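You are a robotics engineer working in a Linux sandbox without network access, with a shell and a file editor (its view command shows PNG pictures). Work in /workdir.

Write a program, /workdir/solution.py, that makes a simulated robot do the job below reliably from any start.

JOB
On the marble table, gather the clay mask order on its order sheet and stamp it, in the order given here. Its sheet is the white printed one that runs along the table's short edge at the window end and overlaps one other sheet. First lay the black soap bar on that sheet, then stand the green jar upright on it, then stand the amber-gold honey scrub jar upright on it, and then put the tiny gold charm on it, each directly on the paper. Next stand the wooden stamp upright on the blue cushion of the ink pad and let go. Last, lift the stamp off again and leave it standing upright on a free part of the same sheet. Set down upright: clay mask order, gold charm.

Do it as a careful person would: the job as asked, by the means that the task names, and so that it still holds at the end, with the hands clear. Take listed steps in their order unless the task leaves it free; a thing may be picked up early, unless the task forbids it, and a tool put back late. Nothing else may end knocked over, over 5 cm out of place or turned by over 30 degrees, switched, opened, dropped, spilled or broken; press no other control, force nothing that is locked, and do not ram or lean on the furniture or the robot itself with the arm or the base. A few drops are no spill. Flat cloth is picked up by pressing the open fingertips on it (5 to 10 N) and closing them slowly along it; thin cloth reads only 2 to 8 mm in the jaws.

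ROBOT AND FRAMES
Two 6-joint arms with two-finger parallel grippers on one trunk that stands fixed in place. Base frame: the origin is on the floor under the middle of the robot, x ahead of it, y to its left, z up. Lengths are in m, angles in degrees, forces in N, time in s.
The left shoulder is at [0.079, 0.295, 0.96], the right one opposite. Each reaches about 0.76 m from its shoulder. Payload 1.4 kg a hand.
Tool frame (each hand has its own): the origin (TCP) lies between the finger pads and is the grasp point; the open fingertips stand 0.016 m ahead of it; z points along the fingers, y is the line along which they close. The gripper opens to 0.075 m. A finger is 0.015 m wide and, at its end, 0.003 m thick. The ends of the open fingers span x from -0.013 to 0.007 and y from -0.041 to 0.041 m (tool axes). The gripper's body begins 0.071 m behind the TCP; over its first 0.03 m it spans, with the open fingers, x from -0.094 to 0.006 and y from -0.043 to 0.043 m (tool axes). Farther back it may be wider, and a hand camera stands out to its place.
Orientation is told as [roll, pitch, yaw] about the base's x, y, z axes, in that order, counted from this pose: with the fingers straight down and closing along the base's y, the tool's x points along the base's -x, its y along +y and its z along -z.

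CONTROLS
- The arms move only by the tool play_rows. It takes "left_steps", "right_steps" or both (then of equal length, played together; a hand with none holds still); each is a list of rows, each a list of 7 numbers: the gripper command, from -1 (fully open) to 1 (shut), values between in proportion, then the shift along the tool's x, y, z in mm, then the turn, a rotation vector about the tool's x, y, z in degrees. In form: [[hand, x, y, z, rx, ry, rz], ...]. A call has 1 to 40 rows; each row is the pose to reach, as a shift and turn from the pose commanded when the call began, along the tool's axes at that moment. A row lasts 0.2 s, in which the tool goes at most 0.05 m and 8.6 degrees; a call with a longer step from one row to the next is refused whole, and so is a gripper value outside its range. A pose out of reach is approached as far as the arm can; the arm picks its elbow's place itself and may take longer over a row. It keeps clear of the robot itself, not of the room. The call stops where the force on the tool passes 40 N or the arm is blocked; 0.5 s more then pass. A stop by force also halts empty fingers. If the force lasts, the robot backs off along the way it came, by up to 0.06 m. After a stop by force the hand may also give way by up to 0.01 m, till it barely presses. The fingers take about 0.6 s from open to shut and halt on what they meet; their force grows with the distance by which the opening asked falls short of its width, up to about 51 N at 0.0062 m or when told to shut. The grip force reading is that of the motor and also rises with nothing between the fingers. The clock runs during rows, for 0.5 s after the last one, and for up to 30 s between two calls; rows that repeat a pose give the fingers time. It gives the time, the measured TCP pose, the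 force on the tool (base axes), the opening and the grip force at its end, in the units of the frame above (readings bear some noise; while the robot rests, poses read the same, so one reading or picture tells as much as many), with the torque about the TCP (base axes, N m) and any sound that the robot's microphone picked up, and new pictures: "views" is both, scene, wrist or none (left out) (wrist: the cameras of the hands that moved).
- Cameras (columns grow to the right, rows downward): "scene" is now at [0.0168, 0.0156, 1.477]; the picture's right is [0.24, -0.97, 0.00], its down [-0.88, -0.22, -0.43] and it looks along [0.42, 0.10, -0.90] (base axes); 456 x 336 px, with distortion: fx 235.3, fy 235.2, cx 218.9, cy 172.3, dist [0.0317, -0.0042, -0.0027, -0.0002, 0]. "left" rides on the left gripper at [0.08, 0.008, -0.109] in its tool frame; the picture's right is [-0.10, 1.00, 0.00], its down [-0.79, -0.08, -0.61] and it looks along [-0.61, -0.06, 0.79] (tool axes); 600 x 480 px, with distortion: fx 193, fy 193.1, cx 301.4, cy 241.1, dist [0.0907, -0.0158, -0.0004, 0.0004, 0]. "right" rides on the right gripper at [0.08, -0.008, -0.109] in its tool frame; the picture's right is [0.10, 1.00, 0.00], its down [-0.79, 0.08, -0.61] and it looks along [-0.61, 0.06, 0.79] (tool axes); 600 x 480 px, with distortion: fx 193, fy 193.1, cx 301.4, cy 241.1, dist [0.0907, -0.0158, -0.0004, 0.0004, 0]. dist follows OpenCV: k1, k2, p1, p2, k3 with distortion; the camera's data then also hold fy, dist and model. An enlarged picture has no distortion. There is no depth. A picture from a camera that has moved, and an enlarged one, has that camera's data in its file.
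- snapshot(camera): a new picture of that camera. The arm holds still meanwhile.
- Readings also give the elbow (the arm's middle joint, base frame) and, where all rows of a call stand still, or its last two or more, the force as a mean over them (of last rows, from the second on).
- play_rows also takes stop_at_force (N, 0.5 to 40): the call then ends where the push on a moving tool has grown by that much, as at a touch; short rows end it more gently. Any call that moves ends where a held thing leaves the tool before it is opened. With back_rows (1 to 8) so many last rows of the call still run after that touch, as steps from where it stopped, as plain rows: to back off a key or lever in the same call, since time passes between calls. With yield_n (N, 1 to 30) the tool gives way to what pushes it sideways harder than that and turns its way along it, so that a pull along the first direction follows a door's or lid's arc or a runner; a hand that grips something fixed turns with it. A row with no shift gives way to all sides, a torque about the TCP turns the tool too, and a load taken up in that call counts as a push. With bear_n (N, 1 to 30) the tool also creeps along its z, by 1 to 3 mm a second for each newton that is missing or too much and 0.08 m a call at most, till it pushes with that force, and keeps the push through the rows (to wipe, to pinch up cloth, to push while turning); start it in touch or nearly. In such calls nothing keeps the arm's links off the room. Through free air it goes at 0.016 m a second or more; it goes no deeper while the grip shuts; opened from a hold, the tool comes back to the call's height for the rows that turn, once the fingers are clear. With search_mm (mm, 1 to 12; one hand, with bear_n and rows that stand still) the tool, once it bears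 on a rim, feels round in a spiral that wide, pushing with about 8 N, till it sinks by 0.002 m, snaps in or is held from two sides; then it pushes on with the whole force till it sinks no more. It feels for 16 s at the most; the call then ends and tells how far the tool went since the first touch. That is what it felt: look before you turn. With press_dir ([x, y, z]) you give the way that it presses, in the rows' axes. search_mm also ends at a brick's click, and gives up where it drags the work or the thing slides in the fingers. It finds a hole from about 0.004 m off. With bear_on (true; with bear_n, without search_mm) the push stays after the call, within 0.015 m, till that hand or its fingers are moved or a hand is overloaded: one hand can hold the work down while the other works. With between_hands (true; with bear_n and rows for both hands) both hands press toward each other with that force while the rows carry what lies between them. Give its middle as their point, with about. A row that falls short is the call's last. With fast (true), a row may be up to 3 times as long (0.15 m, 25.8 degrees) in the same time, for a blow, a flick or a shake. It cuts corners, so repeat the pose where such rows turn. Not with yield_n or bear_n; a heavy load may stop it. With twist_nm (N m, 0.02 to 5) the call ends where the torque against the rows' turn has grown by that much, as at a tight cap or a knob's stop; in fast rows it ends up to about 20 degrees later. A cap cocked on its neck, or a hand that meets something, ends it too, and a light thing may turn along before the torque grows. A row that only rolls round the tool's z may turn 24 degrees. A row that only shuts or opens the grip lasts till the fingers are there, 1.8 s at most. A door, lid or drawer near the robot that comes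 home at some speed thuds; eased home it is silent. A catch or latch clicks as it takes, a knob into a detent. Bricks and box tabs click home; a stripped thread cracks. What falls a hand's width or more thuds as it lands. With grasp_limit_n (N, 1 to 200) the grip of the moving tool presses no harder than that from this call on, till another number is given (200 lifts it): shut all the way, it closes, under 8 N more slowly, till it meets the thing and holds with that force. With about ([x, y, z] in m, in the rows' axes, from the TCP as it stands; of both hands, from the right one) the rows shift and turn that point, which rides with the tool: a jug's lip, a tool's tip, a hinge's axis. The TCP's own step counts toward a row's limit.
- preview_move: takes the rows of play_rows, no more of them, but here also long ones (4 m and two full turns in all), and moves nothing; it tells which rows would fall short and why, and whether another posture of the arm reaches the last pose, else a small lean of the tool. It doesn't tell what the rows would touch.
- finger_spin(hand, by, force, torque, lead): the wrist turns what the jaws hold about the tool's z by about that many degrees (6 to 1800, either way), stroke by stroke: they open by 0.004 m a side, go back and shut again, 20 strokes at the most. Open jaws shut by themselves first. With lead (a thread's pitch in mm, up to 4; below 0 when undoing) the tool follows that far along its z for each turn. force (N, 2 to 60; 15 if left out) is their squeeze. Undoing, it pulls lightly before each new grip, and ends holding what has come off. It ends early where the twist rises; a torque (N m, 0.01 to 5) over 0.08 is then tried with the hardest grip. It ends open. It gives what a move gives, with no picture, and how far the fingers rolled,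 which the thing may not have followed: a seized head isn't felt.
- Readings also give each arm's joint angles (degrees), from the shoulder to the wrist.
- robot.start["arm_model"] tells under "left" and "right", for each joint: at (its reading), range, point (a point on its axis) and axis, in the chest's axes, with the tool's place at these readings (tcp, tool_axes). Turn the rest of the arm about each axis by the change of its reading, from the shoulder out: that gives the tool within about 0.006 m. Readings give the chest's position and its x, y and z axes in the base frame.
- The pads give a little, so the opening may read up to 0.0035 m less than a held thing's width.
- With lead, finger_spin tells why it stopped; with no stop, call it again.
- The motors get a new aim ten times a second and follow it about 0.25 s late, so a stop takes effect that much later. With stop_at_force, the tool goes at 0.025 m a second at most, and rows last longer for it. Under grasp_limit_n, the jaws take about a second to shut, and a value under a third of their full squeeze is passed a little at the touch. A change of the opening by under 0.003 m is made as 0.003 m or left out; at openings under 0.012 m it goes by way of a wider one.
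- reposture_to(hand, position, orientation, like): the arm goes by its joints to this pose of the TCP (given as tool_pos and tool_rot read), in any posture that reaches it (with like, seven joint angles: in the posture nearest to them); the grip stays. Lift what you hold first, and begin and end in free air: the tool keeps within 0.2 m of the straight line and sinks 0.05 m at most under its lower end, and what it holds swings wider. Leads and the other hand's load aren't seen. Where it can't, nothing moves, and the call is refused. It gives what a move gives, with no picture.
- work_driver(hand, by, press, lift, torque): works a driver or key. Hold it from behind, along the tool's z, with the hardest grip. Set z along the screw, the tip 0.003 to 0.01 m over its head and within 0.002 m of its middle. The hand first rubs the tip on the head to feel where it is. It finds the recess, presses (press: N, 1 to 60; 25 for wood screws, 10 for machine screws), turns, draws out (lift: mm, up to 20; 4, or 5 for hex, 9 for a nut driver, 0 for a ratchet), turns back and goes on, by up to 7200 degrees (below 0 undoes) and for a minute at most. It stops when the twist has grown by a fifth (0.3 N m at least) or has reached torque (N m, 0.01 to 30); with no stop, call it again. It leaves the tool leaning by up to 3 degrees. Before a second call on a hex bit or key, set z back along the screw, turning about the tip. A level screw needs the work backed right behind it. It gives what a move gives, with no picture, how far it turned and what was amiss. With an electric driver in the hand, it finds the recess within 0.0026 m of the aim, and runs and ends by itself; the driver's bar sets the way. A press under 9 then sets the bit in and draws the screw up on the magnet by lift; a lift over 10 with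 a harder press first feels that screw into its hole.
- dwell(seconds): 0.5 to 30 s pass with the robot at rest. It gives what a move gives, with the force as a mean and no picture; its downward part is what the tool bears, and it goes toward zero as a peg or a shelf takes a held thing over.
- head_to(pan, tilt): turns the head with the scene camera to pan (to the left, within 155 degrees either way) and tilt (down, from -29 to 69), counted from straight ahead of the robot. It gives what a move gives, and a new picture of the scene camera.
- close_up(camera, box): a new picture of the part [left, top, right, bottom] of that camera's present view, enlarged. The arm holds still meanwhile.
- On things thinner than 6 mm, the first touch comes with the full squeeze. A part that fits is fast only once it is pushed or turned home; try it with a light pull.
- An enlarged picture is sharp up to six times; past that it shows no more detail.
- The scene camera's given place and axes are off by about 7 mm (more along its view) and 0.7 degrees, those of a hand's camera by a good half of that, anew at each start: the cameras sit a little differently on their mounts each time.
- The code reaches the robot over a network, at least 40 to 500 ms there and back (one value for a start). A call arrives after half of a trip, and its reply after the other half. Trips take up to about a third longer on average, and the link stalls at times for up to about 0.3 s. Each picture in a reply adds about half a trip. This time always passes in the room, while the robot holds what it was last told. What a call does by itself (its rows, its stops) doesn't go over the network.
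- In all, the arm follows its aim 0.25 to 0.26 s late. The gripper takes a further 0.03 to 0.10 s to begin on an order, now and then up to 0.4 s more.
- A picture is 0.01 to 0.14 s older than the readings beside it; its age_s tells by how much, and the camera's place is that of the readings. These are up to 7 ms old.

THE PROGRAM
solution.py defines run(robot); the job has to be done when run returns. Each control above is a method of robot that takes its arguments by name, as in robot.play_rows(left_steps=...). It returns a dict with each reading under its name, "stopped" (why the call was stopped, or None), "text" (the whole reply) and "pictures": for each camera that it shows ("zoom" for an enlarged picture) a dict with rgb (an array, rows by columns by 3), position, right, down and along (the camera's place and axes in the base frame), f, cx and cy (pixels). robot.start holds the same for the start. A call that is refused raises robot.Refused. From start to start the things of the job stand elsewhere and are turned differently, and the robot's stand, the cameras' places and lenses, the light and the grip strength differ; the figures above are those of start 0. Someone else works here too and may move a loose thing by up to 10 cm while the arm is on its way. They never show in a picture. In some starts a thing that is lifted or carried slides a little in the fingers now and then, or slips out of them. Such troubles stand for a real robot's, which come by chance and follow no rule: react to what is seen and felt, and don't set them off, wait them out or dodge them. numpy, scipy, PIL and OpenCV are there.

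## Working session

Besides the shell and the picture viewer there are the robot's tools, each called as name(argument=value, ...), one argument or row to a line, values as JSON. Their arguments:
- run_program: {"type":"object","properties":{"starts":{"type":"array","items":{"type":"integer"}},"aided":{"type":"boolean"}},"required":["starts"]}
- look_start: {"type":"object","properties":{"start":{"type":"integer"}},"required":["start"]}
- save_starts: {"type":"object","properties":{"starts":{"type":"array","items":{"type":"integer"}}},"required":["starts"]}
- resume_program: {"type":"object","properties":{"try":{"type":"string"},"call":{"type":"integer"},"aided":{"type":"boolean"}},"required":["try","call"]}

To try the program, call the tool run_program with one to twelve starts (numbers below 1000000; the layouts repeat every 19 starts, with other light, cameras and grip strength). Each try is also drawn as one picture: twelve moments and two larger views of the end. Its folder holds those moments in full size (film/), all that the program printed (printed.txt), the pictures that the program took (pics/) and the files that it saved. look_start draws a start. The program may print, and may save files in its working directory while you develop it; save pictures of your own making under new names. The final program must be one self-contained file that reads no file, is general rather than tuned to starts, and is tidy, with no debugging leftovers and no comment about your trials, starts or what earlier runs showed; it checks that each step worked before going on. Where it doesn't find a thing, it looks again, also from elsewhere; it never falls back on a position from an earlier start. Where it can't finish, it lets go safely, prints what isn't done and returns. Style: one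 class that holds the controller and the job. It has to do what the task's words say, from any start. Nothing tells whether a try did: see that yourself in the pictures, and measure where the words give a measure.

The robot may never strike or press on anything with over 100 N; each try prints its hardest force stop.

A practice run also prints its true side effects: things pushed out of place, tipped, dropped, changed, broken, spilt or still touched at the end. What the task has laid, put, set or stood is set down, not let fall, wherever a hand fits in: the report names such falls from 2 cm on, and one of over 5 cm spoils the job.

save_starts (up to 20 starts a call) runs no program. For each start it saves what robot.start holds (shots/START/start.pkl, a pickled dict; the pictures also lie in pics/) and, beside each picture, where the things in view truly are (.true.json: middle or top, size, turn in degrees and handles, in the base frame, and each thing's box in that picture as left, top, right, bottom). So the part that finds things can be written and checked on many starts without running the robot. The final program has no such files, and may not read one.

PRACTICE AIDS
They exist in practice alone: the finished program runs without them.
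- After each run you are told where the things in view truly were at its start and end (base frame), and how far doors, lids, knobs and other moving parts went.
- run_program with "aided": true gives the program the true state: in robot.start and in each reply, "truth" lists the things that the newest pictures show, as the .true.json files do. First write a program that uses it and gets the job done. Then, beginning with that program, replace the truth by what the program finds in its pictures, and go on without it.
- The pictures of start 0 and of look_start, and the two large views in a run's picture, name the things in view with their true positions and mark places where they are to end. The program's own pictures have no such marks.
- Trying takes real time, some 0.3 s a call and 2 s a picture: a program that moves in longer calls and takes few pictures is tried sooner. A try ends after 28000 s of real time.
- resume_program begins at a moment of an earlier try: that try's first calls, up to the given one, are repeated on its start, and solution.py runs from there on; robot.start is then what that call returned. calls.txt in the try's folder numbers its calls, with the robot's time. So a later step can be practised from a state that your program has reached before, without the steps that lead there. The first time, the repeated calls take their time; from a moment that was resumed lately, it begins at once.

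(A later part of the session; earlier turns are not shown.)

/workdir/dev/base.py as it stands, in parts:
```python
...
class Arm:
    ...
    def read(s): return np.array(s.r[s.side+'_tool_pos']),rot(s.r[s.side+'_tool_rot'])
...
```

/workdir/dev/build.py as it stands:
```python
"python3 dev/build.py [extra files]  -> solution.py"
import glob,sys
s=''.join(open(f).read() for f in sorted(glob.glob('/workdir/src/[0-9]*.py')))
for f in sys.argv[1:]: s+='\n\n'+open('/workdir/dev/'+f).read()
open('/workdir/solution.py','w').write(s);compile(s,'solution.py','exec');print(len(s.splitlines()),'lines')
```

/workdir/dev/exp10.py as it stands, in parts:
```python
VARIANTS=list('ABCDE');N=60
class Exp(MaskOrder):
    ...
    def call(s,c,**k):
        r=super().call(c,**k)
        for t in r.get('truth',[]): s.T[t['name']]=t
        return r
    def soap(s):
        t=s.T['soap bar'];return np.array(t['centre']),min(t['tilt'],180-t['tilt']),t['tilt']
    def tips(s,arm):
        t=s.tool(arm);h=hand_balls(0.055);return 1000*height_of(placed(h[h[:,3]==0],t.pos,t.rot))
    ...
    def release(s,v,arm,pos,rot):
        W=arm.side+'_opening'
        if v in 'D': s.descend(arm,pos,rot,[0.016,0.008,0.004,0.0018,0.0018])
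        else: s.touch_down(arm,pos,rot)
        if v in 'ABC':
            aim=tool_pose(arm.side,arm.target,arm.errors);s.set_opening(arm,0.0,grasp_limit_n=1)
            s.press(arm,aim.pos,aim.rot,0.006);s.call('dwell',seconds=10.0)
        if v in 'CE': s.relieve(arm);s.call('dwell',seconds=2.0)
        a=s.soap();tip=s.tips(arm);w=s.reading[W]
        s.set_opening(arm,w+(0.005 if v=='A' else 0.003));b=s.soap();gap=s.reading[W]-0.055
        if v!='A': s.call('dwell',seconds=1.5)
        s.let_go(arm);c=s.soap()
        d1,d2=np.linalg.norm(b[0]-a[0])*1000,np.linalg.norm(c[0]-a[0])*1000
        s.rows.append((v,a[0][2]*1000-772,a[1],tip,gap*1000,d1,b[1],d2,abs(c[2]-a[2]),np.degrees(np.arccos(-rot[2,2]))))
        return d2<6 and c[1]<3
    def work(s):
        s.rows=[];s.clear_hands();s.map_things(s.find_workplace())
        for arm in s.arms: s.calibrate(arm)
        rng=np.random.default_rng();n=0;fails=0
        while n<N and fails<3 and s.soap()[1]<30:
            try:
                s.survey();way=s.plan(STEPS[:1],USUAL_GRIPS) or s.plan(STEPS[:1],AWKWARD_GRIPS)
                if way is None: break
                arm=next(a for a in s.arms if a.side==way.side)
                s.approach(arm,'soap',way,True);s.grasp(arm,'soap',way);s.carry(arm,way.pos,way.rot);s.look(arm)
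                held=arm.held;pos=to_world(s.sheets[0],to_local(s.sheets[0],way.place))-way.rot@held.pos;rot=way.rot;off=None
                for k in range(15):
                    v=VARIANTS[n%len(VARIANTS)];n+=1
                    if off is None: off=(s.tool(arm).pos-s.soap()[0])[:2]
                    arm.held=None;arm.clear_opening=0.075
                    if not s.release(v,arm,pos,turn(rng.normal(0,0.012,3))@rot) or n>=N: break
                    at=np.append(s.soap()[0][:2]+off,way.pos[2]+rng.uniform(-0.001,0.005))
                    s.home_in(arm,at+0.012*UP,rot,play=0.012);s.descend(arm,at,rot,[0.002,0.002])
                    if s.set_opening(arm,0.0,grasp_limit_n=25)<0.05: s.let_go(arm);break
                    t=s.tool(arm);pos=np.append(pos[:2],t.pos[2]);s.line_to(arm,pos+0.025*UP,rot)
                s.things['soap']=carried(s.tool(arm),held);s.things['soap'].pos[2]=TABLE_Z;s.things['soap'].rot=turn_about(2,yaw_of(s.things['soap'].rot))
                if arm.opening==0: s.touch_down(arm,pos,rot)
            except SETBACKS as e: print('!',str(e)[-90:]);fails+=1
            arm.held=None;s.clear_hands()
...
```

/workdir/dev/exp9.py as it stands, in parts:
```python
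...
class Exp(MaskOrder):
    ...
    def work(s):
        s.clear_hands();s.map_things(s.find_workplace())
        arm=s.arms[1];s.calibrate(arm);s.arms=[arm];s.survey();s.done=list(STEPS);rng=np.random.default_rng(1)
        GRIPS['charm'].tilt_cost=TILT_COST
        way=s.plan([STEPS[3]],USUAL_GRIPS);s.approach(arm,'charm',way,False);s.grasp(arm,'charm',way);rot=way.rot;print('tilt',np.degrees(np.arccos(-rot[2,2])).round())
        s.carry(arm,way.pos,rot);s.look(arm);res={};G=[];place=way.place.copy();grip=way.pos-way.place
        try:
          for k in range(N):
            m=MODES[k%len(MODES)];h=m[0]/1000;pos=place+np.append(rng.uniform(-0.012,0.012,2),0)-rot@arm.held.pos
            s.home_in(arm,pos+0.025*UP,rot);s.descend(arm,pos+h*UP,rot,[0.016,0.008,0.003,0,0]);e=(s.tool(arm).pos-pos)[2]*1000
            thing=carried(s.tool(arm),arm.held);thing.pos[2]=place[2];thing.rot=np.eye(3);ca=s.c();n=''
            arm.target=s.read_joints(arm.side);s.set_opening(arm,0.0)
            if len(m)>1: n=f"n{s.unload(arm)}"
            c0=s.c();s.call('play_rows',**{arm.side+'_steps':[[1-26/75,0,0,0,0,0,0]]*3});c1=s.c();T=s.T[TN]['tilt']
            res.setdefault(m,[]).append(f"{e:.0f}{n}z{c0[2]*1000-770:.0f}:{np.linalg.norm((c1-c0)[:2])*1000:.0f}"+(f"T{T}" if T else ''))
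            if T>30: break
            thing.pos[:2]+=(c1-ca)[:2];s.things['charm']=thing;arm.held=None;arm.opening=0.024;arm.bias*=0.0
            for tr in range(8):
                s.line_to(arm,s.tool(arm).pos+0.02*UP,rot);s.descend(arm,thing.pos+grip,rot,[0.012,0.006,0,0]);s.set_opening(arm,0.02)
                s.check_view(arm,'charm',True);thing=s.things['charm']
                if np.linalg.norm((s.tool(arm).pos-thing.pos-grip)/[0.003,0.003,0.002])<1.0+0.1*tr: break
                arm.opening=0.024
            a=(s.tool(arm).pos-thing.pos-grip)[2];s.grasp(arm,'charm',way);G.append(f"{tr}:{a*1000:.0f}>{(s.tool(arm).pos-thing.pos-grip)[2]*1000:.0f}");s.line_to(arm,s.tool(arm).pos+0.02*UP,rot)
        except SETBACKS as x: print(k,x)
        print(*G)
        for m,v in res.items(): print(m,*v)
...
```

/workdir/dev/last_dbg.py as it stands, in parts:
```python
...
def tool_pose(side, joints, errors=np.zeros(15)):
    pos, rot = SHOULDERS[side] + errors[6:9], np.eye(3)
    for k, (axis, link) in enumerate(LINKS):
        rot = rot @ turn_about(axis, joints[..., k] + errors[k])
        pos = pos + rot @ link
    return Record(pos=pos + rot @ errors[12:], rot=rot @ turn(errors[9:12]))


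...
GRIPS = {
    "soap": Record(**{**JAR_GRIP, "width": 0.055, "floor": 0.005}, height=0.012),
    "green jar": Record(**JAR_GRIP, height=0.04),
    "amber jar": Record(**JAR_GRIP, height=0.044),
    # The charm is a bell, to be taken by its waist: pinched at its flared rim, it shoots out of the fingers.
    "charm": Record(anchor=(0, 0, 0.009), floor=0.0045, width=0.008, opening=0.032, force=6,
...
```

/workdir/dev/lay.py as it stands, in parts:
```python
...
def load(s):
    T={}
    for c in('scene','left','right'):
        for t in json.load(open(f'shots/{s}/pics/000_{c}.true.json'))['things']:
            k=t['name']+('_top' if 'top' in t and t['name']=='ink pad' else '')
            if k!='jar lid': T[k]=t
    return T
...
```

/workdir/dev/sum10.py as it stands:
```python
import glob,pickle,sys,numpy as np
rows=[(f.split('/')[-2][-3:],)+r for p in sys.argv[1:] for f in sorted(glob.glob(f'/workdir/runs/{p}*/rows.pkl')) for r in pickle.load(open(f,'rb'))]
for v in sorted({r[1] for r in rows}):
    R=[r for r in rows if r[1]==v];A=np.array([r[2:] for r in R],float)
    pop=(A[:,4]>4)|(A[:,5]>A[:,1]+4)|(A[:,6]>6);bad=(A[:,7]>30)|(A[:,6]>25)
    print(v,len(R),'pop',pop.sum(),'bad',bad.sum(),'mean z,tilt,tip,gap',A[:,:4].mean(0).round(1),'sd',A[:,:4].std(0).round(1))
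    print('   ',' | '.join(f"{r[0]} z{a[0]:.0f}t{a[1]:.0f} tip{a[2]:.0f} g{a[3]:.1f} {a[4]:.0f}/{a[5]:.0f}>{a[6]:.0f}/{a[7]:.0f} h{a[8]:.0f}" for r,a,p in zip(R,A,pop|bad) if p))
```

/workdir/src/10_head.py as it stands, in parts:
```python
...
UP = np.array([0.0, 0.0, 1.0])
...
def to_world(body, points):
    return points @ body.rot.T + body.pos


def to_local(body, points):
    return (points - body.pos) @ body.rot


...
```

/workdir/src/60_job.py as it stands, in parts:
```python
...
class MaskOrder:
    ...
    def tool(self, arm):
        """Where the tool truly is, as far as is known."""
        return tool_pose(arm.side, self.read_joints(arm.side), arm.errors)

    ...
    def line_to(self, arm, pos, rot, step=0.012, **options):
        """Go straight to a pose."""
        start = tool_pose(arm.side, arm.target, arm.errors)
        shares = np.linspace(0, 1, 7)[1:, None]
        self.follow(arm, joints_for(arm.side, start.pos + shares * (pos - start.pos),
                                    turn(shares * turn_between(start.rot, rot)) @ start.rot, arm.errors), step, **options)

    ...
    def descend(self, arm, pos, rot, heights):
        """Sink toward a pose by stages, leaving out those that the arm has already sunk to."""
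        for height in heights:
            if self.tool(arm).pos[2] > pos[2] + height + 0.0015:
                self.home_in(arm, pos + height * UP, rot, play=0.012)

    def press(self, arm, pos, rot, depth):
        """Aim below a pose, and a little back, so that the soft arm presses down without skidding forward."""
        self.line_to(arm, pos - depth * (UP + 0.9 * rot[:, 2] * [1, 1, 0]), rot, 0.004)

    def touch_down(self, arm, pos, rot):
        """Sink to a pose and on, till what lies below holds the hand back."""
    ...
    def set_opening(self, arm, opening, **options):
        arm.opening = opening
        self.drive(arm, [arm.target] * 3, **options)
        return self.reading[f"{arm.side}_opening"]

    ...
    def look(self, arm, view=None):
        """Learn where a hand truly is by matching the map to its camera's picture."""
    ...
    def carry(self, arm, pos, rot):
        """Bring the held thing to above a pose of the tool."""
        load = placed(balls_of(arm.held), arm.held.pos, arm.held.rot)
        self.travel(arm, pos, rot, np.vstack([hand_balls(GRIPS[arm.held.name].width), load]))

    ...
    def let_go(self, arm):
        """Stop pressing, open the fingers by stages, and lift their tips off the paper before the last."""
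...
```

run_program(
  starts=[223,231,224,235],
  aided=true,
)

```text
start 223: the program ran to its end; ended at 828 s after 441 calls; force stops 0; side effects: soap bar tipped; picture: runs/075_start223/film.png
truly, at the start (base frame, m): soap bar middle [0.69, -0.313, 0.772], turned 134.0 degrees; clay mask order sheet middle [0.599, -0.014, 0.76], its own corners [[0.571, 0.165, 0.76], [0.42, 0.02, 0.76], [0.626, -0.194, 0.76], [0.777, -0.048, 0.76]], 100% lying open; clay mask jar middle [0.495, -0.127, 0.784], turned -135.0 degrees; scrub jar middle [0.431, -0.064, 0.786], turned -135.0 degrees; rubber stamp middle [0.416, 0.25, 0.798], turned 125.0 degrees; ink pad top [0.244, 0.153, 0.774], turned -105.0 degrees; ink pad middle [0.279, 0.144, 0.768], turned -105.0 degrees; jar lid middle [0.431, -0.064, 0.809], turned -135.0 degrees; jar lid middle [0.491, 0.301, 0.807], turned -120.0 degrees; cream jar middle [0.491, 0.301, 0.785], turned -120.0 degrees; jar lid middle [0.495, -0.127, 0.805], turned -135.0 degrees
truly, at the end (base frame, m): soap bar middle [0.574, 0.024, 0.8], turned -167.0 degrees; clay mask order sheet middle [0.556, -0.001, 0.76], its own corners [[0.51, 0.175, 0.76], [0.374, 0.015, 0.76], [0.601, -0.177, 0.76], [0.737, -0.017, 0.76]], 100% lying open; clay mask jar middle [0.495, -0.127, 0.784], turned -135.0 degrees; scrub jar middle [0.431, -0.064, 0.786], turned -135.0 degrees; small gold charm middle [0.701, -0.18, 0.769], turned 96.0 degrees; rubber stamp middle [0.416, 0.25, 0.798], turned 125.0 degrees; ink pad top [0.244, 0.153, 0.774], turned -105.0 degrees; jar lid middle [0.491, 0.301, 0.807], turned -120.0 degrees; cream jar middle [0.491, 0.301, 0.785], turned -120.0 degrees; ink pad middle [0.279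, 0.144, 0.768], turned -105.0 degrees
24

start 231: the program ran to its end; ended at 511 s after 248 calls; force stops 0; side effects: soap bar was dropped, not set down; soap bar was let fall 10 cm into its place; picture: runs/075_start231/film.png
truly, at the start (base frame, m): soap bar middle [0.72, -0.178, 0.772], turned 8.0 degrees; clay mask order sheet middle [0.634, 0.092, 0.76], its own corners [[0.607, 0.272, 0.76], [0.455, 0.126, 0.76], [0.662, -0.088, 0.76], [0.813, 0.058, 0.76]], 100% lying open; clay mask jar middle [0.53, -0.021, 0.784], turned -135.0 degrees; scrub jar middle [0.467, 0.043, 0.786], turned -135.0 degrees; small gold charm middle [0.629, -0.113, 0.769], turned -108.0 degrees; rubber stamp middle [0.449, 0.303, 0.798], turned 62.0 degrees; ink pad top [0.371, 0.23, 0.774], turned -145.0 degrees; ink pad middle [0.392, 0.201, 0.768], turned -145.0 degrees; jar lid middle [0.467, 0.043, 0.809], turned -135.0 degrees; jar lid middle [0.527, 0.407, 0.807], turned -120.0 degrees; cream jar middle [0.527, 0.407, 0.785], turned -120.0 degrees; jar lid middle [0.53, -0.021, 0.805], turned -135.0 degrees
truly, at the end (base frame, m): soap bar middle [0.855, 0.39, 0.775], turned -135.0 degrees; clay mask order sheet middle [0.625, 0.096, 0.76], its own corners [[0.602, 0.276, 0.76], [0.447, 0.134, 0.76], [0.648, -0.085, 0.76], [0.803, 0.057, 0.76]], 100% lying open; clay mask jar middle [0.53, -0.021, 0.784], turned -135.0 degrees; scrub jar middle [0.467, 0.043, 0.786], turned -135.0 degrees; small gold charm middle [0.629, -0.113, 0.769], turned -108.0 degrees; rubber stamp middle [0.449, 0.303, 0.798], turned 62.0 degrees; ink pad top [0.371, 0.23, 0.774], turned -145.0 degrees; jar lid middle [0.527, 0.407, 0.807], turned -120.0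 degrees; cream jar middle [0.527, 0.407, 0.785], turned -120.0 degrees; ink pad middle [0.392, 0.201, 0.768], turned -145.0 degrees
! w 4 (right hand): the held thing left the tool; the commanded pose is now the measured one
10

start 224: the program ran to its end; ended at 1074 s after 574 calls; force stops 0; side effects: soap bar tipped; picture: runs/075_start224/film.png
truly, at the start (base frame, m): soap bar middle [0.692, -0.232, 0.772], turned -114.0 degrees; clay mask order sheet middle [0.634, 0.021, 0.76], its own corners [[0.607, 0.201, 0.76], [0.455, 0.055, 0.76], [0.662, -0.159, 0.76], [0.813, -0.013, 0.76]], 100% lying open; clay mask jar middle [0.53, -0.092, 0.784], turned -135.0 degrees; scrub jar middle [0.467, -0.028, 0.786], turned -135.0 degrees; rubber stamp middle [0.448, 0.248, 0.798], turned -1.0 degrees; ink pad top [0.343, 0.102, 0.774], turned -9.0 degrees; ink pad middle [0.349, 0.138, 0.768], turned -9.0 degrees; jar lid middle [0.467, -0.028, 0.809], turned -135.0 degrees; jar lid middle [0.527, 0.336, 0.807], turned -120.0 degrees; cream jar middle [0.527, 0.336, 0.785], turned -120.0 degrees; jar lid middle [0.53, -0.092, 0.805], turned -135.0 degrees
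truly, at the end (base frame, m): soap bar middle [0.632, -0.044, 0.8], turned 95.0 degrees; clay mask order sheet middle [0.603, 0.033, 0.76], its own corners [[0.612, 0.215, 0.76], [0.435, 0.102, 0.76], [0.594, -0.148, 0.76], [0.772, -0.036, 0.76]], 100% lying open; clay mask jar middle [0.53, -0.092, 0.784], turned -135.0 degrees; scrub jar middle [0.467, -0.028, 0.786], turned -135.0 degrees; small gold charm middle [0.614, -0.201, 0.769], turned 81.0 degrees; rubber stamp middle [0.448, 0.248, 0.798], turned -1.0 degrees; ink pad top [0.343, 0.102, 0.774], turned -9.0 degrees; jar lid middle [0.527, 0.336, 0.807], turned -120.0 degrees; cream jar middle [0.527, 0.336, 0.785], turned -120.0 degrees
! w 4 (right hand): the held thing left the tool; the commanded pose is now the measured one
30

start 235: the program ran to its end; ended at 364 s after 192 calls; force stops 0; side effects: soap bar tipped; picture: runs/075_start235/film.png
truly, at the start (base frame, m): soap bar middle [0.506, -0.24, 0.772], turned -39.0 degrees; clay mask order sheet middle [0.663, 0.016, 0.76], its own corners [[0.771, 0.163, 0.76], [0.561, 0.167, 0.76], [0.555, -0.13, 0.76], [0.765, -0.134, 0.76]], 100% lying open; clay mask jar middle [0.51, 0.01, 0.784], turned 180.0 degrees; scrub jar middle [0.51, 0.1, 0.786], turned 180.0 degrees; small gold charm middle [0.514, -0.124, 0.769], turned 69.0 degrees; rubber stamp middle [0.663, 0.288, 0.798], turned -142.0 degrees; ink pad top [0.519, 0.244, 0.774], turned -10.0 degrees; jar lid middle [0.51, 0.1, 0.809], turned 180.0 degrees; jar lid middle [0.51, 0.01, 0.805], turned 180.0 degrees; ink pad middle [0.525, 0.28, 0.768], turned -10.0 degrees
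truly, at the end (base frame, m): soap bar middle [0.639, -0.041, 0.8], turned 0.0 degrees; clay mask order sheet middle [0.667, 0.035, 0.76], its own corners [[0.771, 0.184, 0.76], [0.561, 0.183, 0.76], [0.563, -0.114, 0.76], [0.773, -0.113, 0.76]], 100% lying open; clay mask jar middle [0.51, 0.01, 0.784], turned 180.0 degrees; scrub jar middle [0.51, 0.1, 0.786], turned 180.0 degrees; small gold charm middle [0.514, -0.124, 0.769], turned 69.0 degrees; rubber stamp middle [0.663, 0.288, 0.798], turned -142.0 degrees; ink pad top [0.519, 0.244, 0.774], turned -10.0 degrees
10
```

```bash
cd /workdir; python3 dev/sum10.py 075; python3 - <<'E'
import pickle,glob
for f in sorted(glob.glob('/workdir/runs/075*/rows.pkl')):
    print(f[-12:-9],' '.join(f"{r[0]}:z{r[1]:.0f}t{r[2]}p{r[3]:.0f}g{r[4]:.0f}" for r in pickle.load(open(f,'rb'))))
E
```

```text
A 16 pop 2 bad 1 mean z,tilt,tip,gap [0.6 0.9 4.3 5.6] sd [0.6 1.2 3.2 0.9]
    224 z1t3 tip5 g6.1 6/0>7/3 h48 | 224 z1t2 tip-1 g5.0 32/90>32/88 h35
B 15 pop 0 bad 0 mean z,tilt,tip,gap [0.2 0.2 4.1 3.4] sd [0.4 0.4 2.  1. ]
    
C 14 pop 0 bad 0 mean z,tilt,tip,gap [0.5 0.6 4.9 3.3] sd [0.5 0.7 3.  0.9]
    
D 15 pop 2 bad 1 mean z,tilt,tip,gap [1.6 1.3 4.6 3. ] sd [0.6 0.9 3.5 0.5]
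    223 z1t1 tip8 g3.4 80/90>80/89 h32 | 224 z3t2 tip6 g2.6 4/0>4/2 h39
E 14 pop 2 bad 2 mean z,tilt,tip,gap [1.6 2.1 5.8 3.1] sd [0.7 1.2 2.7 0.5]
    231 z2t3 tip4 g3.9 5/16>427/2 h47 | 235 z2t2 tip6 g3.0 34/90>34/88 h38
223 A:z1t1p-0g6 B:z0t0p4g4 C:z1t2p1g3 D:z1t1p3g3 E:z1t0p8g3 A:z1t1p1g6 B:z1t1p4g4 C:z1t2p3g1 D:z2t2p2g3 E:z1t1p9g3 A:z1t1p9g6 B:z0t0p3g4 C:z0t0p6g4 D:z2t1p13g3 E:z2t3p2g3 A:z0t0p2g7 B:z0t0p6g4 C:z0t0p6g4 D:z1t1p9g4 E:z2t3p5g4 A:z2t4p6g5 B:z0t0p5g4 C:z0t0p6g5 D:z1t1p8g3
224 A:z1t1p7g8 B:z1t1p4g4 C:z1t0p3g4 D:z2t1p7g4 E:z2t2p4g4 A:z1t3p5g6 B:z0t0p5g5 C:z0t0p3g3 D:z1t1p2g3 E:z3t4p5g3 A:z0t0p9g5 B:z0t0p5g3 D:z2t0p2g3 E:z2t3p8g2 A:z0t0p5g5 B:z0t0p-0g1 C:z1t1p10g3 D:z2t4p8g3 E:z2t2p11g3 A:z0t0p2g5 B:z0t0p2g3 C:z0t0p4g3 D:z3t2p6g3 E:z0t0p3g3 A:z0t0p6g5 B:z0t0p4g3 C:z0t0p0g3 D:z2t1p3g3 E:z1t2p9g3 A:z1t2p-1g5
231 A:z1t1p5g5 B:z1t0p5g3 C:z1t1p9g3 D:z2t1p2g3 E:z2t3p7g3 A:z0t0p1g5 B:z0t0p3g3 C:z1t1p5g3 D:z1t1p0g3 E:z2t3p4g4
235 A:z0t0p8g5 B:z0t1p8g3 C:z0t0p9g3 D:z1t1p3g3 E:z1t1p2g3 A:z0t0p3g5 B:z0t0p2g3 C:z1t1p2g3 D:z1t1p2g2 E:z2t2p6g3
```

```bash
cd /workdir && python3 - <<'E'
s=open('dev/exp10.py').read()
a=s.index("        if v in 'D':");b=s.index("        s.let_go(arm);c=s.soap()")
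s=s[:a]+'''        sh=lambda:np.array(s.T['clay mask order sheet']['own_corners']);sh0=sh()
        s.touch_down(arm,pos,rot)
        aim=tool_pose(arm.side,arm.target,arm.errors);s.set_opening(arm,0.0,grasp_limit_n=1)
        s.press(arm,aim.pos,aim.rot,dict(B=0.006,F=0.014,G=0.024)[v]);s.call('dwell',seconds=6.0)
        a=s.soap();tip=s.tips(arm);w=s.reading[W]
        s.set_opening(arm,w+0.003);b=s.soap();gap=s.reading[W]-0.055
'''+s[b:]
s=s.replace("np.degrees(np.arccos(-rot[2,2]))))","np.degrees(np.arccos(-rot[2,2])),1000*np.linalg.norm(sh()-sh0,axis=1).max()))").replace("VARIANTS=list('ABCDE');N=60","VARIANTS=list('BFG');N=24")
open('dev/exp11.py','w').write(s)
t=open('dev/sum10.py').read()
t+='''    if A.shape[1]>9: print('    sheet',np.sort(A[:,9]).round()[::-1][:8],A[:,9].mean().round(1),'nonflat',((A[:,0]>0.5)|(A[:,1]>0.5)).sum(),'t>=2',(A[:,1]>1.5).sum())
'''
open('dev/sum10.py','w').write(t)
E
python3 dev/build.py exp11.py
```

```text
1529 lines
```

run_program(
  starts=[223,231,224,235,221,233],
  aided=true,
)

```text
start 223: the program ran to its end; ended at 534 s after 282 calls; force stops 0; side effects: none; picture: runs/076_start223/film.png
truly, at the start (base frame, m): soap bar middle [0.69, -0.313, 0.772], turned 134.0 degrees; clay mask order sheet middle [0.599, -0.014, 0.76], its own corners [[0.571, 0.165, 0.76], [0.42, 0.02, 0.76], [0.626, -0.194, 0.76], [0.777, -0.048, 0.76]], 100% lying open; clay mask jar middle [0.495, -0.127, 0.784], turned -135.0 degrees; scrub jar middle [0.431, -0.064, 0.786], turned -135.0 degrees; rubber stamp middle [0.416, 0.25, 0.798], turned 125.0 degrees; ink pad top [0.244, 0.153, 0.774], turned -105.0 degrees; ink pad middle [0.279, 0.144, 0.768], turned -105.0 degrees; jar lid middle [0.431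, -0.064, 0.809], turned -135.0 degrees; jar lid middle [0.491, 0.301, 0.807], turned -120.0 degrees; cream jar middle [0.491, 0.301, 0.785], turned -120.0 degrees; jar lid middle [0.495, -0.127, 0.805], turned -135.0 degrees
truly, at the end (base frame, m): soap bar middle [0.57, -0.066, 0.772], turned 133.0 degrees; clay mask order sheet middle [0.582, -0.007, 0.76], its own corners [[0.566, 0.174, 0.76], [0.406, 0.037, 0.76], [0.599, -0.188, 0.76], [0.759, -0.052, 0.76]], 100% lying open; clay mask jar middle [0.495, -0.127, 0.784], turned -135.0 degrees; scrub jar middle [0.431, -0.064, 0.786], turned -135.0 degrees; small gold charm middle [0.701, -0.18, 0.769], turned 96.0 degrees; rubber stamp middle [0.416, 0.25, 0.798], turned 125.0 degrees; ink pad top [0.244, 0.153, 0.774], turned -105.0 degrees; jar lid middle [0.491, 0.301, 0.807], turned -120.0 degrees; cream jar middle [0.491, 0.301, 0.785], turned -120.0 degrees; ink pad middle [0.279, 0.144, 0.768], turned -105.0 degrees
! the left arm didn't get there: out of reach
! the left arm didn't get there: out of reach
Setback: the left arm didn't get there: out of reach.
Setback: the left arm didn't get there: out of reach.
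! the left arm didn't get there: out of reach
9

start 231: the program ran to its end; ended at 421 s after 210 calls; force stops 0; side effects: soap bar tipped; picture: runs/076_start231/film.png
truly, at the start (base frame, m): soap bar middle [0.72, -0.178, 0.772], turned 8.0 degrees; clay mask order sheet middle [0.634, 0.092, 0.76], its own corners [[0.607, 0.272, 0.76], [0.455, 0.126, 0.76], [0.662, -0.088, 0.76], [0.813, 0.058, 0.76]], 100% lying open; clay mask jar middle [0.53, -0.021, 0.784], turned -135.0 degrees; scrub jar middle [0.467, 0.043, 0.786], turned -135.0 degrees; small gold charm middle [0.629, -0.113, 0.769], turned -108.0 degrees; rubber stamp middle [0.449, 0.303, 0.798], turned 62.0 degrees; ink pad top [0.371, 0.23, 0.774], turned -145.0 degrees; ink pad middle [0.392, 0.201, 0.768], turned -145.0 degrees; jar lid middle [0.467, 0.043, 0.809], turned -135.0 degrees; jar lid middle [0.527, 0.407, 0.807], turned -120.0 degrees; cream jar middle [0.527, 0.407, 0.785], turned -120.0 degrees; jar lid middle [0.53, -0.021, 0.805], turned -135.0 degrees
truly, at the end (base frame, m): soap bar middle [0.661, 0.057, 0.788], turned 93.0 degrees; clay mask order sheet middle [0.623, 0.087, 0.76], its own corners [[0.586, 0.265, 0.76], [0.443, 0.112, 0.76], [0.66, -0.091, 0.76], [0.803, 0.063, 0.76]], 100% lying open; clay mask jar middle [0.53, -0.021, 0.784], turned -135.0 degrees; scrub jar middle [0.467, 0.043, 0.786], turned -135.0 degrees; small gold charm middle [0.629, -0.113, 0.769], turned -108.0 degrees; rubber stamp middle [0.449, 0.303, 0.798], turned 62.0 degrees; ink pad top [0.371, 0.23, 0.774], turned -145.0 degrees; jar lid middle [0.527, 0.407, 0.807], turned -120.0 degrees; cream jar middle [0.527, 0.407, 0.785], turned -120.0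 degrees; ink pad middle [0.392, 0.201, 0.768], turned -145.0 degrees
11

start 224: the program ran to its end; ended at 751 s after 397 calls; force stops 0; side effects: soap bar tipped; picture: runs/076_start224/film.png
truly, at the start (base frame, m): soap bar middle [0.692, -0.232, 0.772], turned -114.0 degrees; clay mask order sheet middle [0.634, 0.021, 0.76], its own corners [[0.607, 0.201, 0.76], [0.455, 0.055, 0.76], [0.662, -0.159, 0.76], [0.813, -0.013, 0.76]], 100% lying open; clay mask jar middle [0.53, -0.092, 0.784], turned -135.0 degrees; scrub jar middle [0.467, -0.028, 0.786], turned -135.0 degrees; rubber stamp middle [0.448, 0.248, 0.798], turned -1.0 degrees; ink pad top [0.343, 0.102, 0.774], turned -9.0 degrees; ink pad middle [0.349, 0.138, 0.768], turned -9.0 degrees; jar lid middle [0.467, -0.028, 0.809], turned -135.0 degrees; jar lid middle [0.527, 0.336, 0.807], turned -120.0 degrees; cream jar middle [0.527, 0.336, 0.785], turned -120.0 degrees; jar lid middle [0.53, -0.092, 0.805], turned -135.0 degrees
truly, at the end (base frame, m): soap bar middle [0.649, -0.049, 0.8], turned -14.0 degrees; clay mask order sheet middle [0.615, 0.028, 0.76], its own corners [[0.631, 0.209, 0.76], [0.449, 0.104, 0.76], [0.599, -0.153, 0.76], [0.78, -0.047, 0.76]], 100% lying open; clay mask jar middle [0.53, -0.092, 0.784], turned -135.0 degrees; scrub jar middle [0.467, -0.028, 0.786], turned -135.0 degrees; small gold charm middle [0.614, -0.201, 0.769], turned 81.0 degrees; rubber stamp middle [0.448, 0.248, 0.798], turned -1.0 degrees; ink pad top [0.343, 0.102, 0.774], turned -9.0 degrees; jar lid middle [0.527, 0.336, 0.807], turned -120.0 degrees; cream jar middle [0.527, 0.336, 0.785], turned -120.0 degrees
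21

start 235: the program ran to its end; ended at 192 s after 100 calls; force stops 0; side effects: soap bar tipped; picture: runs/076_start235/film.png
truly, at the start (base frame, m): soap bar middle [0.506, -0.24, 0.772], turned -39.0 degrees; clay mask order sheet middle [0.663, 0.016, 0.76], its own corners [[0.771, 0.163, 0.76], [0.561, 0.167, 0.76], [0.555, -0.13, 0.76], [0.765, -0.134, 0.76]], 100% lying open; clay mask jar middle [0.51, 0.01, 0.784], turned 180.0 degrees; scrub jar middle [0.51, 0.1, 0.786], turned 180.0 degrees; small gold charm middle [0.514, -0.124, 0.769], turned 69.0 degrees; rubber stamp middle [0.663, 0.288, 0.798], turned -142.0 degrees; ink pad top [0.519, 0.244, 0.774], turned -10.0 degrees; jar lid middle [0.51, 0.1, 0.809], turned 180.0 degrees; jar lid middle [0.51, 0.01, 0.805], turned 180.0 degrees; ink pad middle [0.525, 0.28, 0.768], turned -10.0 degrees
truly, at the end (base frame, m): soap bar middle [0.623, -0.062, 0.8], turned -168.0 degrees; clay mask order sheet middle [0.661, 0.022, 0.76], its own corners [[0.76, 0.174, 0.76], [0.55, 0.166, 0.76], [0.562, -0.13, 0.76], [0.771, -0.122, 0.76]], 100% lying open; clay mask jar middle [0.51, 0.01, 0.784], turned 180.0 degrees; scrub jar middle [0.51, 0.1, 0.786], turned 180.0 degrees; small gold charm middle [0.514, -0.124, 0.769], turned 69.0 degrees; rubber stamp middle [0.663, 0.288, 0.798], turned -142.0 degrees; ink pad top [0.519, 0.244, 0.774], turned -10.0 degrees
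4

start 221: the program ran to its end; ended at 394 s after 192 calls; force stops 0; side effects: soap bar tipped; picture: runs/076_start221/film.png
truly, at the start (base frame, m): soap bar middle [0.712, -0.252, 0.772], turned 60.0 degrees; clay mask order sheet middle [0.599, 0.056, 0.76], its own corners [[0.571, 0.236, 0.76], [0.42, 0.09, 0.76], [0.626, -0.123, 0.76], [0.777, 0.022, 0.76]], 100% lying open; clay mask jar middle [0.495, -0.057, 0.784], turned -135.0 degrees; scrub jar middle [0.431, 0.007, 0.786], turned -135.0 degrees; rubber stamp middle [0.448, 0.255, 0.798], turned -92.0 degrees; ink pad top [0.349, 0.146, 0.774], turned -135.0 degrees; ink pad middle [0.374, 0.12, 0.768], turned -135.0 degrees; jar lid middle [0.431, 0.007, 0.809], turned -135.0 degrees; jar lid middle [0.495, -0.057, 0.805], turned -135.0 degrees; jar lid middle [0.491, 0.371, 0.807], turned -120.0 degrees; cream jar middle [0.491, 0.371, 0.785], turned -120.0 degrees
truly, at the end (base frame, m): soap bar middle [0.614, -0.031, 0.788], turned 49.0 degrees; clay mask order sheet middle [0.577, 0.056, 0.76], its own corners [[0.577, 0.238, 0.76], [0.405, 0.117, 0.76], [0.577, -0.125, 0.76], [0.748, -0.004, 0.76]], 100% lying open; clay mask jar middle [0.495, -0.057, 0.784], turned -135.0 degrees; scrub jar middle [0.431, 0.007, 0.786], turned -135.0 degrees; small gold charm middle [0.576, -0.153, 0.769], turned 102.0 degrees; rubber stamp middle [0.448, 0.255, 0.798], turned -92.0 degrees; ink pad top [0.346, 0.154, 0.774], turned -128.0 degrees; jar lid middle [0.491, 0.371, 0.807], turned -120.0 degrees; cream jar middle [0.491, 0.371, 0.785], turned -120.0 degrees
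9

start 233: the program ran to its end; ended at 434 s after 203 calls; force stops 0; side effects: none; picture: runs/076_start233/film.png
truly, at the start (base frame, m): soap bar middle [0.66, -0.247, 0.772], turned -30.0 degrees; clay mask order sheet middle [0.563, 0.021, 0.76], its own corners [[0.536, 0.201, 0.76], [0.385, 0.055, 0.76], [0.591, -0.159, 0.76], [0.742, -0.013, 0.76]], 100% lying open; clay mask jar middle [0.46, -0.092, 0.784], turned -135.0 degrees; scrub jar middle [0.396, -0.028, 0.786], turned -135.0 degrees; small gold charm middle [0.539, -0.172, 0.769], turned 177.0 degrees; rubber stamp middle [0.469, 0.21, 0.798], turned -58.0 degrees; ink pad top [0.286, 0.047, 0.774], turned -45.0 degrees; ink pad middle [0.312, 0.073, 0.768], turned -45.0 degrees; jar lid middle [0.396, -0.028, 0.809], turned -135.0 degrees; jar lid middle [0.456, 0.336, 0.807], turned -120.0 degrees; jar lid middle [0.46, -0.092, 0.805], turned -135.0 degrees; cream jar middle [0.456, 0.336, 0.785], turned -120.0 degrees
truly, at the end (base frame, m): soap bar middle [0.55, -0.05, 0.772], turned -62.0 degrees; clay mask order sheet middle [0.56, 0.026, 0.76], its own corners [[0.55, 0.208, 0.76], [0.385, 0.078, 0.76], [0.569, -0.155, 0.76], [0.734, -0.025, 0.76]], 100% lying open; clay mask jar middle [0.458, -0.092, 0.784], turned -133.0 degrees; scrub jar middle [0.396, -0.028, 0.786], turned -135.0 degrees; small gold charm middle [0.539, -0.172, 0.769], turned 177.0 degrees; rubber stamp middle [0.469, 0.21, 0.798], turned -58.0 degrees; ink pad top [0.287, 0.05, 0.774], turned -42.0 degrees; jar lid middle [0.456, 0.336, 0.807], turned -120.0 degrees; cream jar middle [0.456, 0.336, 0.785], turned -120.0 degrees
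! the right arm didn't get there: out of reach
Setback: the right arm didn't get there: out of reach.
Setback: the right arm didn't get there: out of reach.
! the left arm didn't get there: out of reach
Setback: the left arm didn't get there: out of reach.
! the left arm didn't get there: out of reach
Setback: the left arm didn't get there: out of reach.
Setback: the left arm didn't get there: out of reach.
5
```

```bash
cd /workdir; python3 dev/sum10.py 076
```

```text
B 23 pop 2 bad 1 mean z,tilt,tip,gap [0.7 1.  4.7 3.1] sd [0.5 1.  2.3 1.5]
    231 z1t1 tip5 g1.0 6/0>5/1 h46 | 235 z1t2 tip8 g4.4 35/77>27/88 h33
    sheet [9. 5. 5. 4. 3. 2. 2. 2.] 2.2 nonflat 16 t>=2 7
F 19 pop 4 bad 2 mean z,tilt,tip,gap [0.6 0.7 4.9 3.2] sd [0.6 0.8 3.7 1. ]
    221 z2t3 tip1 g4.5 4/0>5/3 h51 | 223 z1t1 tip0 g3.6 56/0>56/1 h48 | 224 z1t1 tip13 g1.5 7/0>7/1 h48 | 231 z0t0 tip-0 g2.9 55/90>54/90 h47
    sheet [35. 19. 14. 12.  8.  6.  4.  4.] 6.8 nonflat 11 t>=2 2
G 17 pop 3 bad 2 mean z,tilt,tip,gap [0.2 0.4 3.3 3. ] sd [0.5 1.2 3.8 0.9]
    221 z2t5 tip6 g3.5 10/0>10/5 h51 | 221 z0t0 tip3 g3.9 16/90>16/90 h41 | 224 z0t0 tip-1 g3.3 33/90>34/90 h43
    sheet [19. 12. 12.  8.  7.  7.  5.  5.] 5.9 nonflat 3 t>=2 1
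```

```bash
cd /workdir && python3 - <<'E'
s=open('dev/exp10.py').read()
s=s.replace("VARIANTS=list('ABCDE');N=60","VARIANTS=list('DE');N=45")
s=s.replace("s.carry(arm,way.pos,way.rot);s.look(arm)","way.rot=way.grip_rot;way.pos=way.grip_pos;s.line_to(arm,way.pos+0.025*UP,way.rot)")
s=s.replace("pos=to_world(s.sheets[0],to_local(s.sheets[0],way.place))-way.rot@held.pos","pos=arm.taken_at.pos")
s=s.replace("s.call('dwell',seconds=2.0)","pass").replace("if v!='A': s.call('dwell',seconds=1.5)","")
open('dev/exp12.py','w').write(s)
E
python3 dev/build.py exp12.py
```

```text
1532 lines
```

run_program(
  starts=[224,235],
  aided=true,
)

```text
start 224: the program ran to its end; ended at 978 s after 654 calls; force stops 0; side effects: none; picture: runs/077_start224/film.png
truly, at the start (base frame, m): soap bar middle [0.692, -0.232, 0.772], turned -114.0 degrees; clay mask order sheet middle [0.634, 0.021, 0.76], its own corners [[0.607, 0.201, 0.76], [0.455, 0.055, 0.76], [0.662, -0.159, 0.76], [0.813, -0.013, 0.76]], 100% lying open; clay mask jar middle [0.53, -0.092, 0.784], turned -135.0 degrees; scrub jar middle [0.467, -0.028, 0.786], turned -135.0 degrees; rubber stamp middle [0.448, 0.248, 0.798], turned -1.0 degrees; ink pad top [0.343, 0.102, 0.774], turned -9.0 degrees; ink pad middle [0.349, 0.138, 0.768], turned -9.0 degrees; jar lid middle [0.467, -0.028, 0.809], turned -135.0 degrees; jar lid middle [0.527, 0.336, 0.807], turned -120.0 degrees; cream jar middle [0.527, 0.336, 0.785], turned -120.0 degrees; jar lid middle [0.53, -0.092, 0.805], turned -135.0 degrees
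truly, at the end (base frame, m): soap bar middle [0.699, -0.227, 0.772], turned -138.0 degrees; clay mask order sheet middle [0.634, 0.021, 0.76], its own corners [[0.607, 0.201, 0.76], [0.455, 0.055, 0.76], [0.662, -0.159, 0.76], [0.813, -0.013, 0.76]], 100% lying open; clay mask jar middle [0.53, -0.092, 0.784], turned -135.0 degrees; scrub jar middle [0.467, -0.028, 0.786], turned -135.0 degrees; small gold charm middle [0.614, -0.201, 0.769], turned 81.0 degrees; rubber stamp middle [0.448, 0.248, 0.798], turned -1.0 degrees; ink pad top [0.343, 0.102, 0.774], turned -9.0 degrees; jar lid middle [0.527, 0.336, 0.807], turned -120.0 degrees; cream jar middle [0.527, 0.336, 0.785], turned -120.0 degrees
45

start 235: the program ran to its end; ended at 1008 s after 695 calls; force stops 0; side effects: none; picture: runs/077_start235/film.png
truly, at the start (base frame, m): soap bar middle [0.506, -0.24, 0.772], turned -39.0 degrees; clay mask order sheet middle [0.663, 0.016, 0.76], its own corners [[0.771, 0.163, 0.76], [0.561, 0.167, 0.76], [0.555, -0.13, 0.76], [0.765, -0.134, 0.76]], 100% lying open; clay mask jar middle [0.51, 0.01, 0.784], turned 180.0 degrees; scrub jar middle [0.51, 0.1, 0.786], turned 180.0 degrees; small gold charm middle [0.514, -0.124, 0.769], turned 69.0 degrees; rubber stamp middle [0.663, 0.288, 0.798], turned -142.0 degrees; ink pad top [0.519, 0.244, 0.774], turned -10.0 degrees; jar lid middle [0.51, 0.1, 0.809], turned 180.0 degrees; jar lid middle [0.51, 0.01, 0.805], turned 180.0 degrees; ink pad middle [0.525, 0.28, 0.768], turned -10.0 degrees
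truly, at the end (base frame, m): soap bar middle [0.529, -0.259, 0.772], turned -35.0 degrees; clay mask order sheet middle [0.663, 0.016, 0.76], its own corners [[0.771, 0.163, 0.76], [0.561, 0.167, 0.76], [0.555, -0.13, 0.76], [0.765, -0.134, 0.76]], 100% lying open; clay mask jar middle [0.51, 0.01, 0.784], turned 180.0 degrees; scrub jar middle [0.51, 0.1, 0.786], turned 180.0 degrees; small gold charm middle [0.514, -0.124, 0.769], turned 69.0 degrees; rubber stamp middle [0.663, 0.288, 0.798], turned -142.0 degrees; ink pad top [0.519, 0.244, 0.774], turned -10.0 degrees
! the soap is not where it was
45
```

```bash
cd /workdir; python3 dev/sum10.py 077
```

```text
D 46 pop 0 bad 0 mean z,tilt,tip,gap [1.2 1.  7.6 3. ] sd [1.  0.7 4.4 0.4]
    
E 44 pop 0 bad 0 mean z,tilt,tip,gap [0.7 0.8 6.  3. ] sd [0.7 0.9 3.6 0.3]
    
```

```bash
cd /workdir && python3 - <<'E'
s=open('dev/exp11.py').read()
a=s.index("        s.press(arm,aim.pos,aim.rot,dict(");b=s.index("        a=s.soap();tip")
s=s[:a]+'''        z0=s.tool(arm).pos[2];depth=0.006
        if v=='P': s.press(arm,aim.pos,aim.rot,0.006);s.call('dwell',seconds=20.0)
        else:
            for depth in (0.008,0.014,0.02,0.026):
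                s.press(arm,aim.pos,aim.rot,depth);s.call('dwell',seconds=1.5)
                if s.tool(arm).pos[2]<z0-0.003: break
        sunk=(z0-s.tool(arm).pos[2])*1000
'''+s[b:]
s=s.replace("axis=1).max()))","axis=1).max(),sunk,depth*1000,len(s.rows)))").replace("VARIANTS=list('BFG');N=24","VARIANTS=list('PQ');N=14;GRIPS['soap'].floor=0.010")
s=s.replace("rng.uniform(-0.001,0.005))","rng.uniform(-0.001,0.001))").replace("s.descend(arm,at,rot,[0.002,0.002])","s.look(arm);s.descend(arm,at,rot,[0.002,0.002])").replace("pos+0.025*UP","pos+0.02*UP")
s=s.replace("v=VARIANTS[n%len(VARIANTS)];n+=1","v=VARIANTS[(n+k0)%len(VARIANTS)];n+=1").replace("n=0;fails=0","n=0;fails=0;k0=rng.integers(2)")
open('dev/exp13.py','w').write(s)
t=open('dev/sum10.py').read()
t+='''    if A.shape[1]>10: print('    sunk',np.percentile(A[:,10],[10,50,90]).round(1),'depth',np.unique(A[:,11],return_counts=True),'tip',np.percentile(A[:,2],[5,25,50,95]).round(1),'cycle of pops',A[pop|bad,12])
'''
open('dev/sum10.py','w').write(t)
E
python3 dev/build.py exp13.py
```

```text
1535 lines
```

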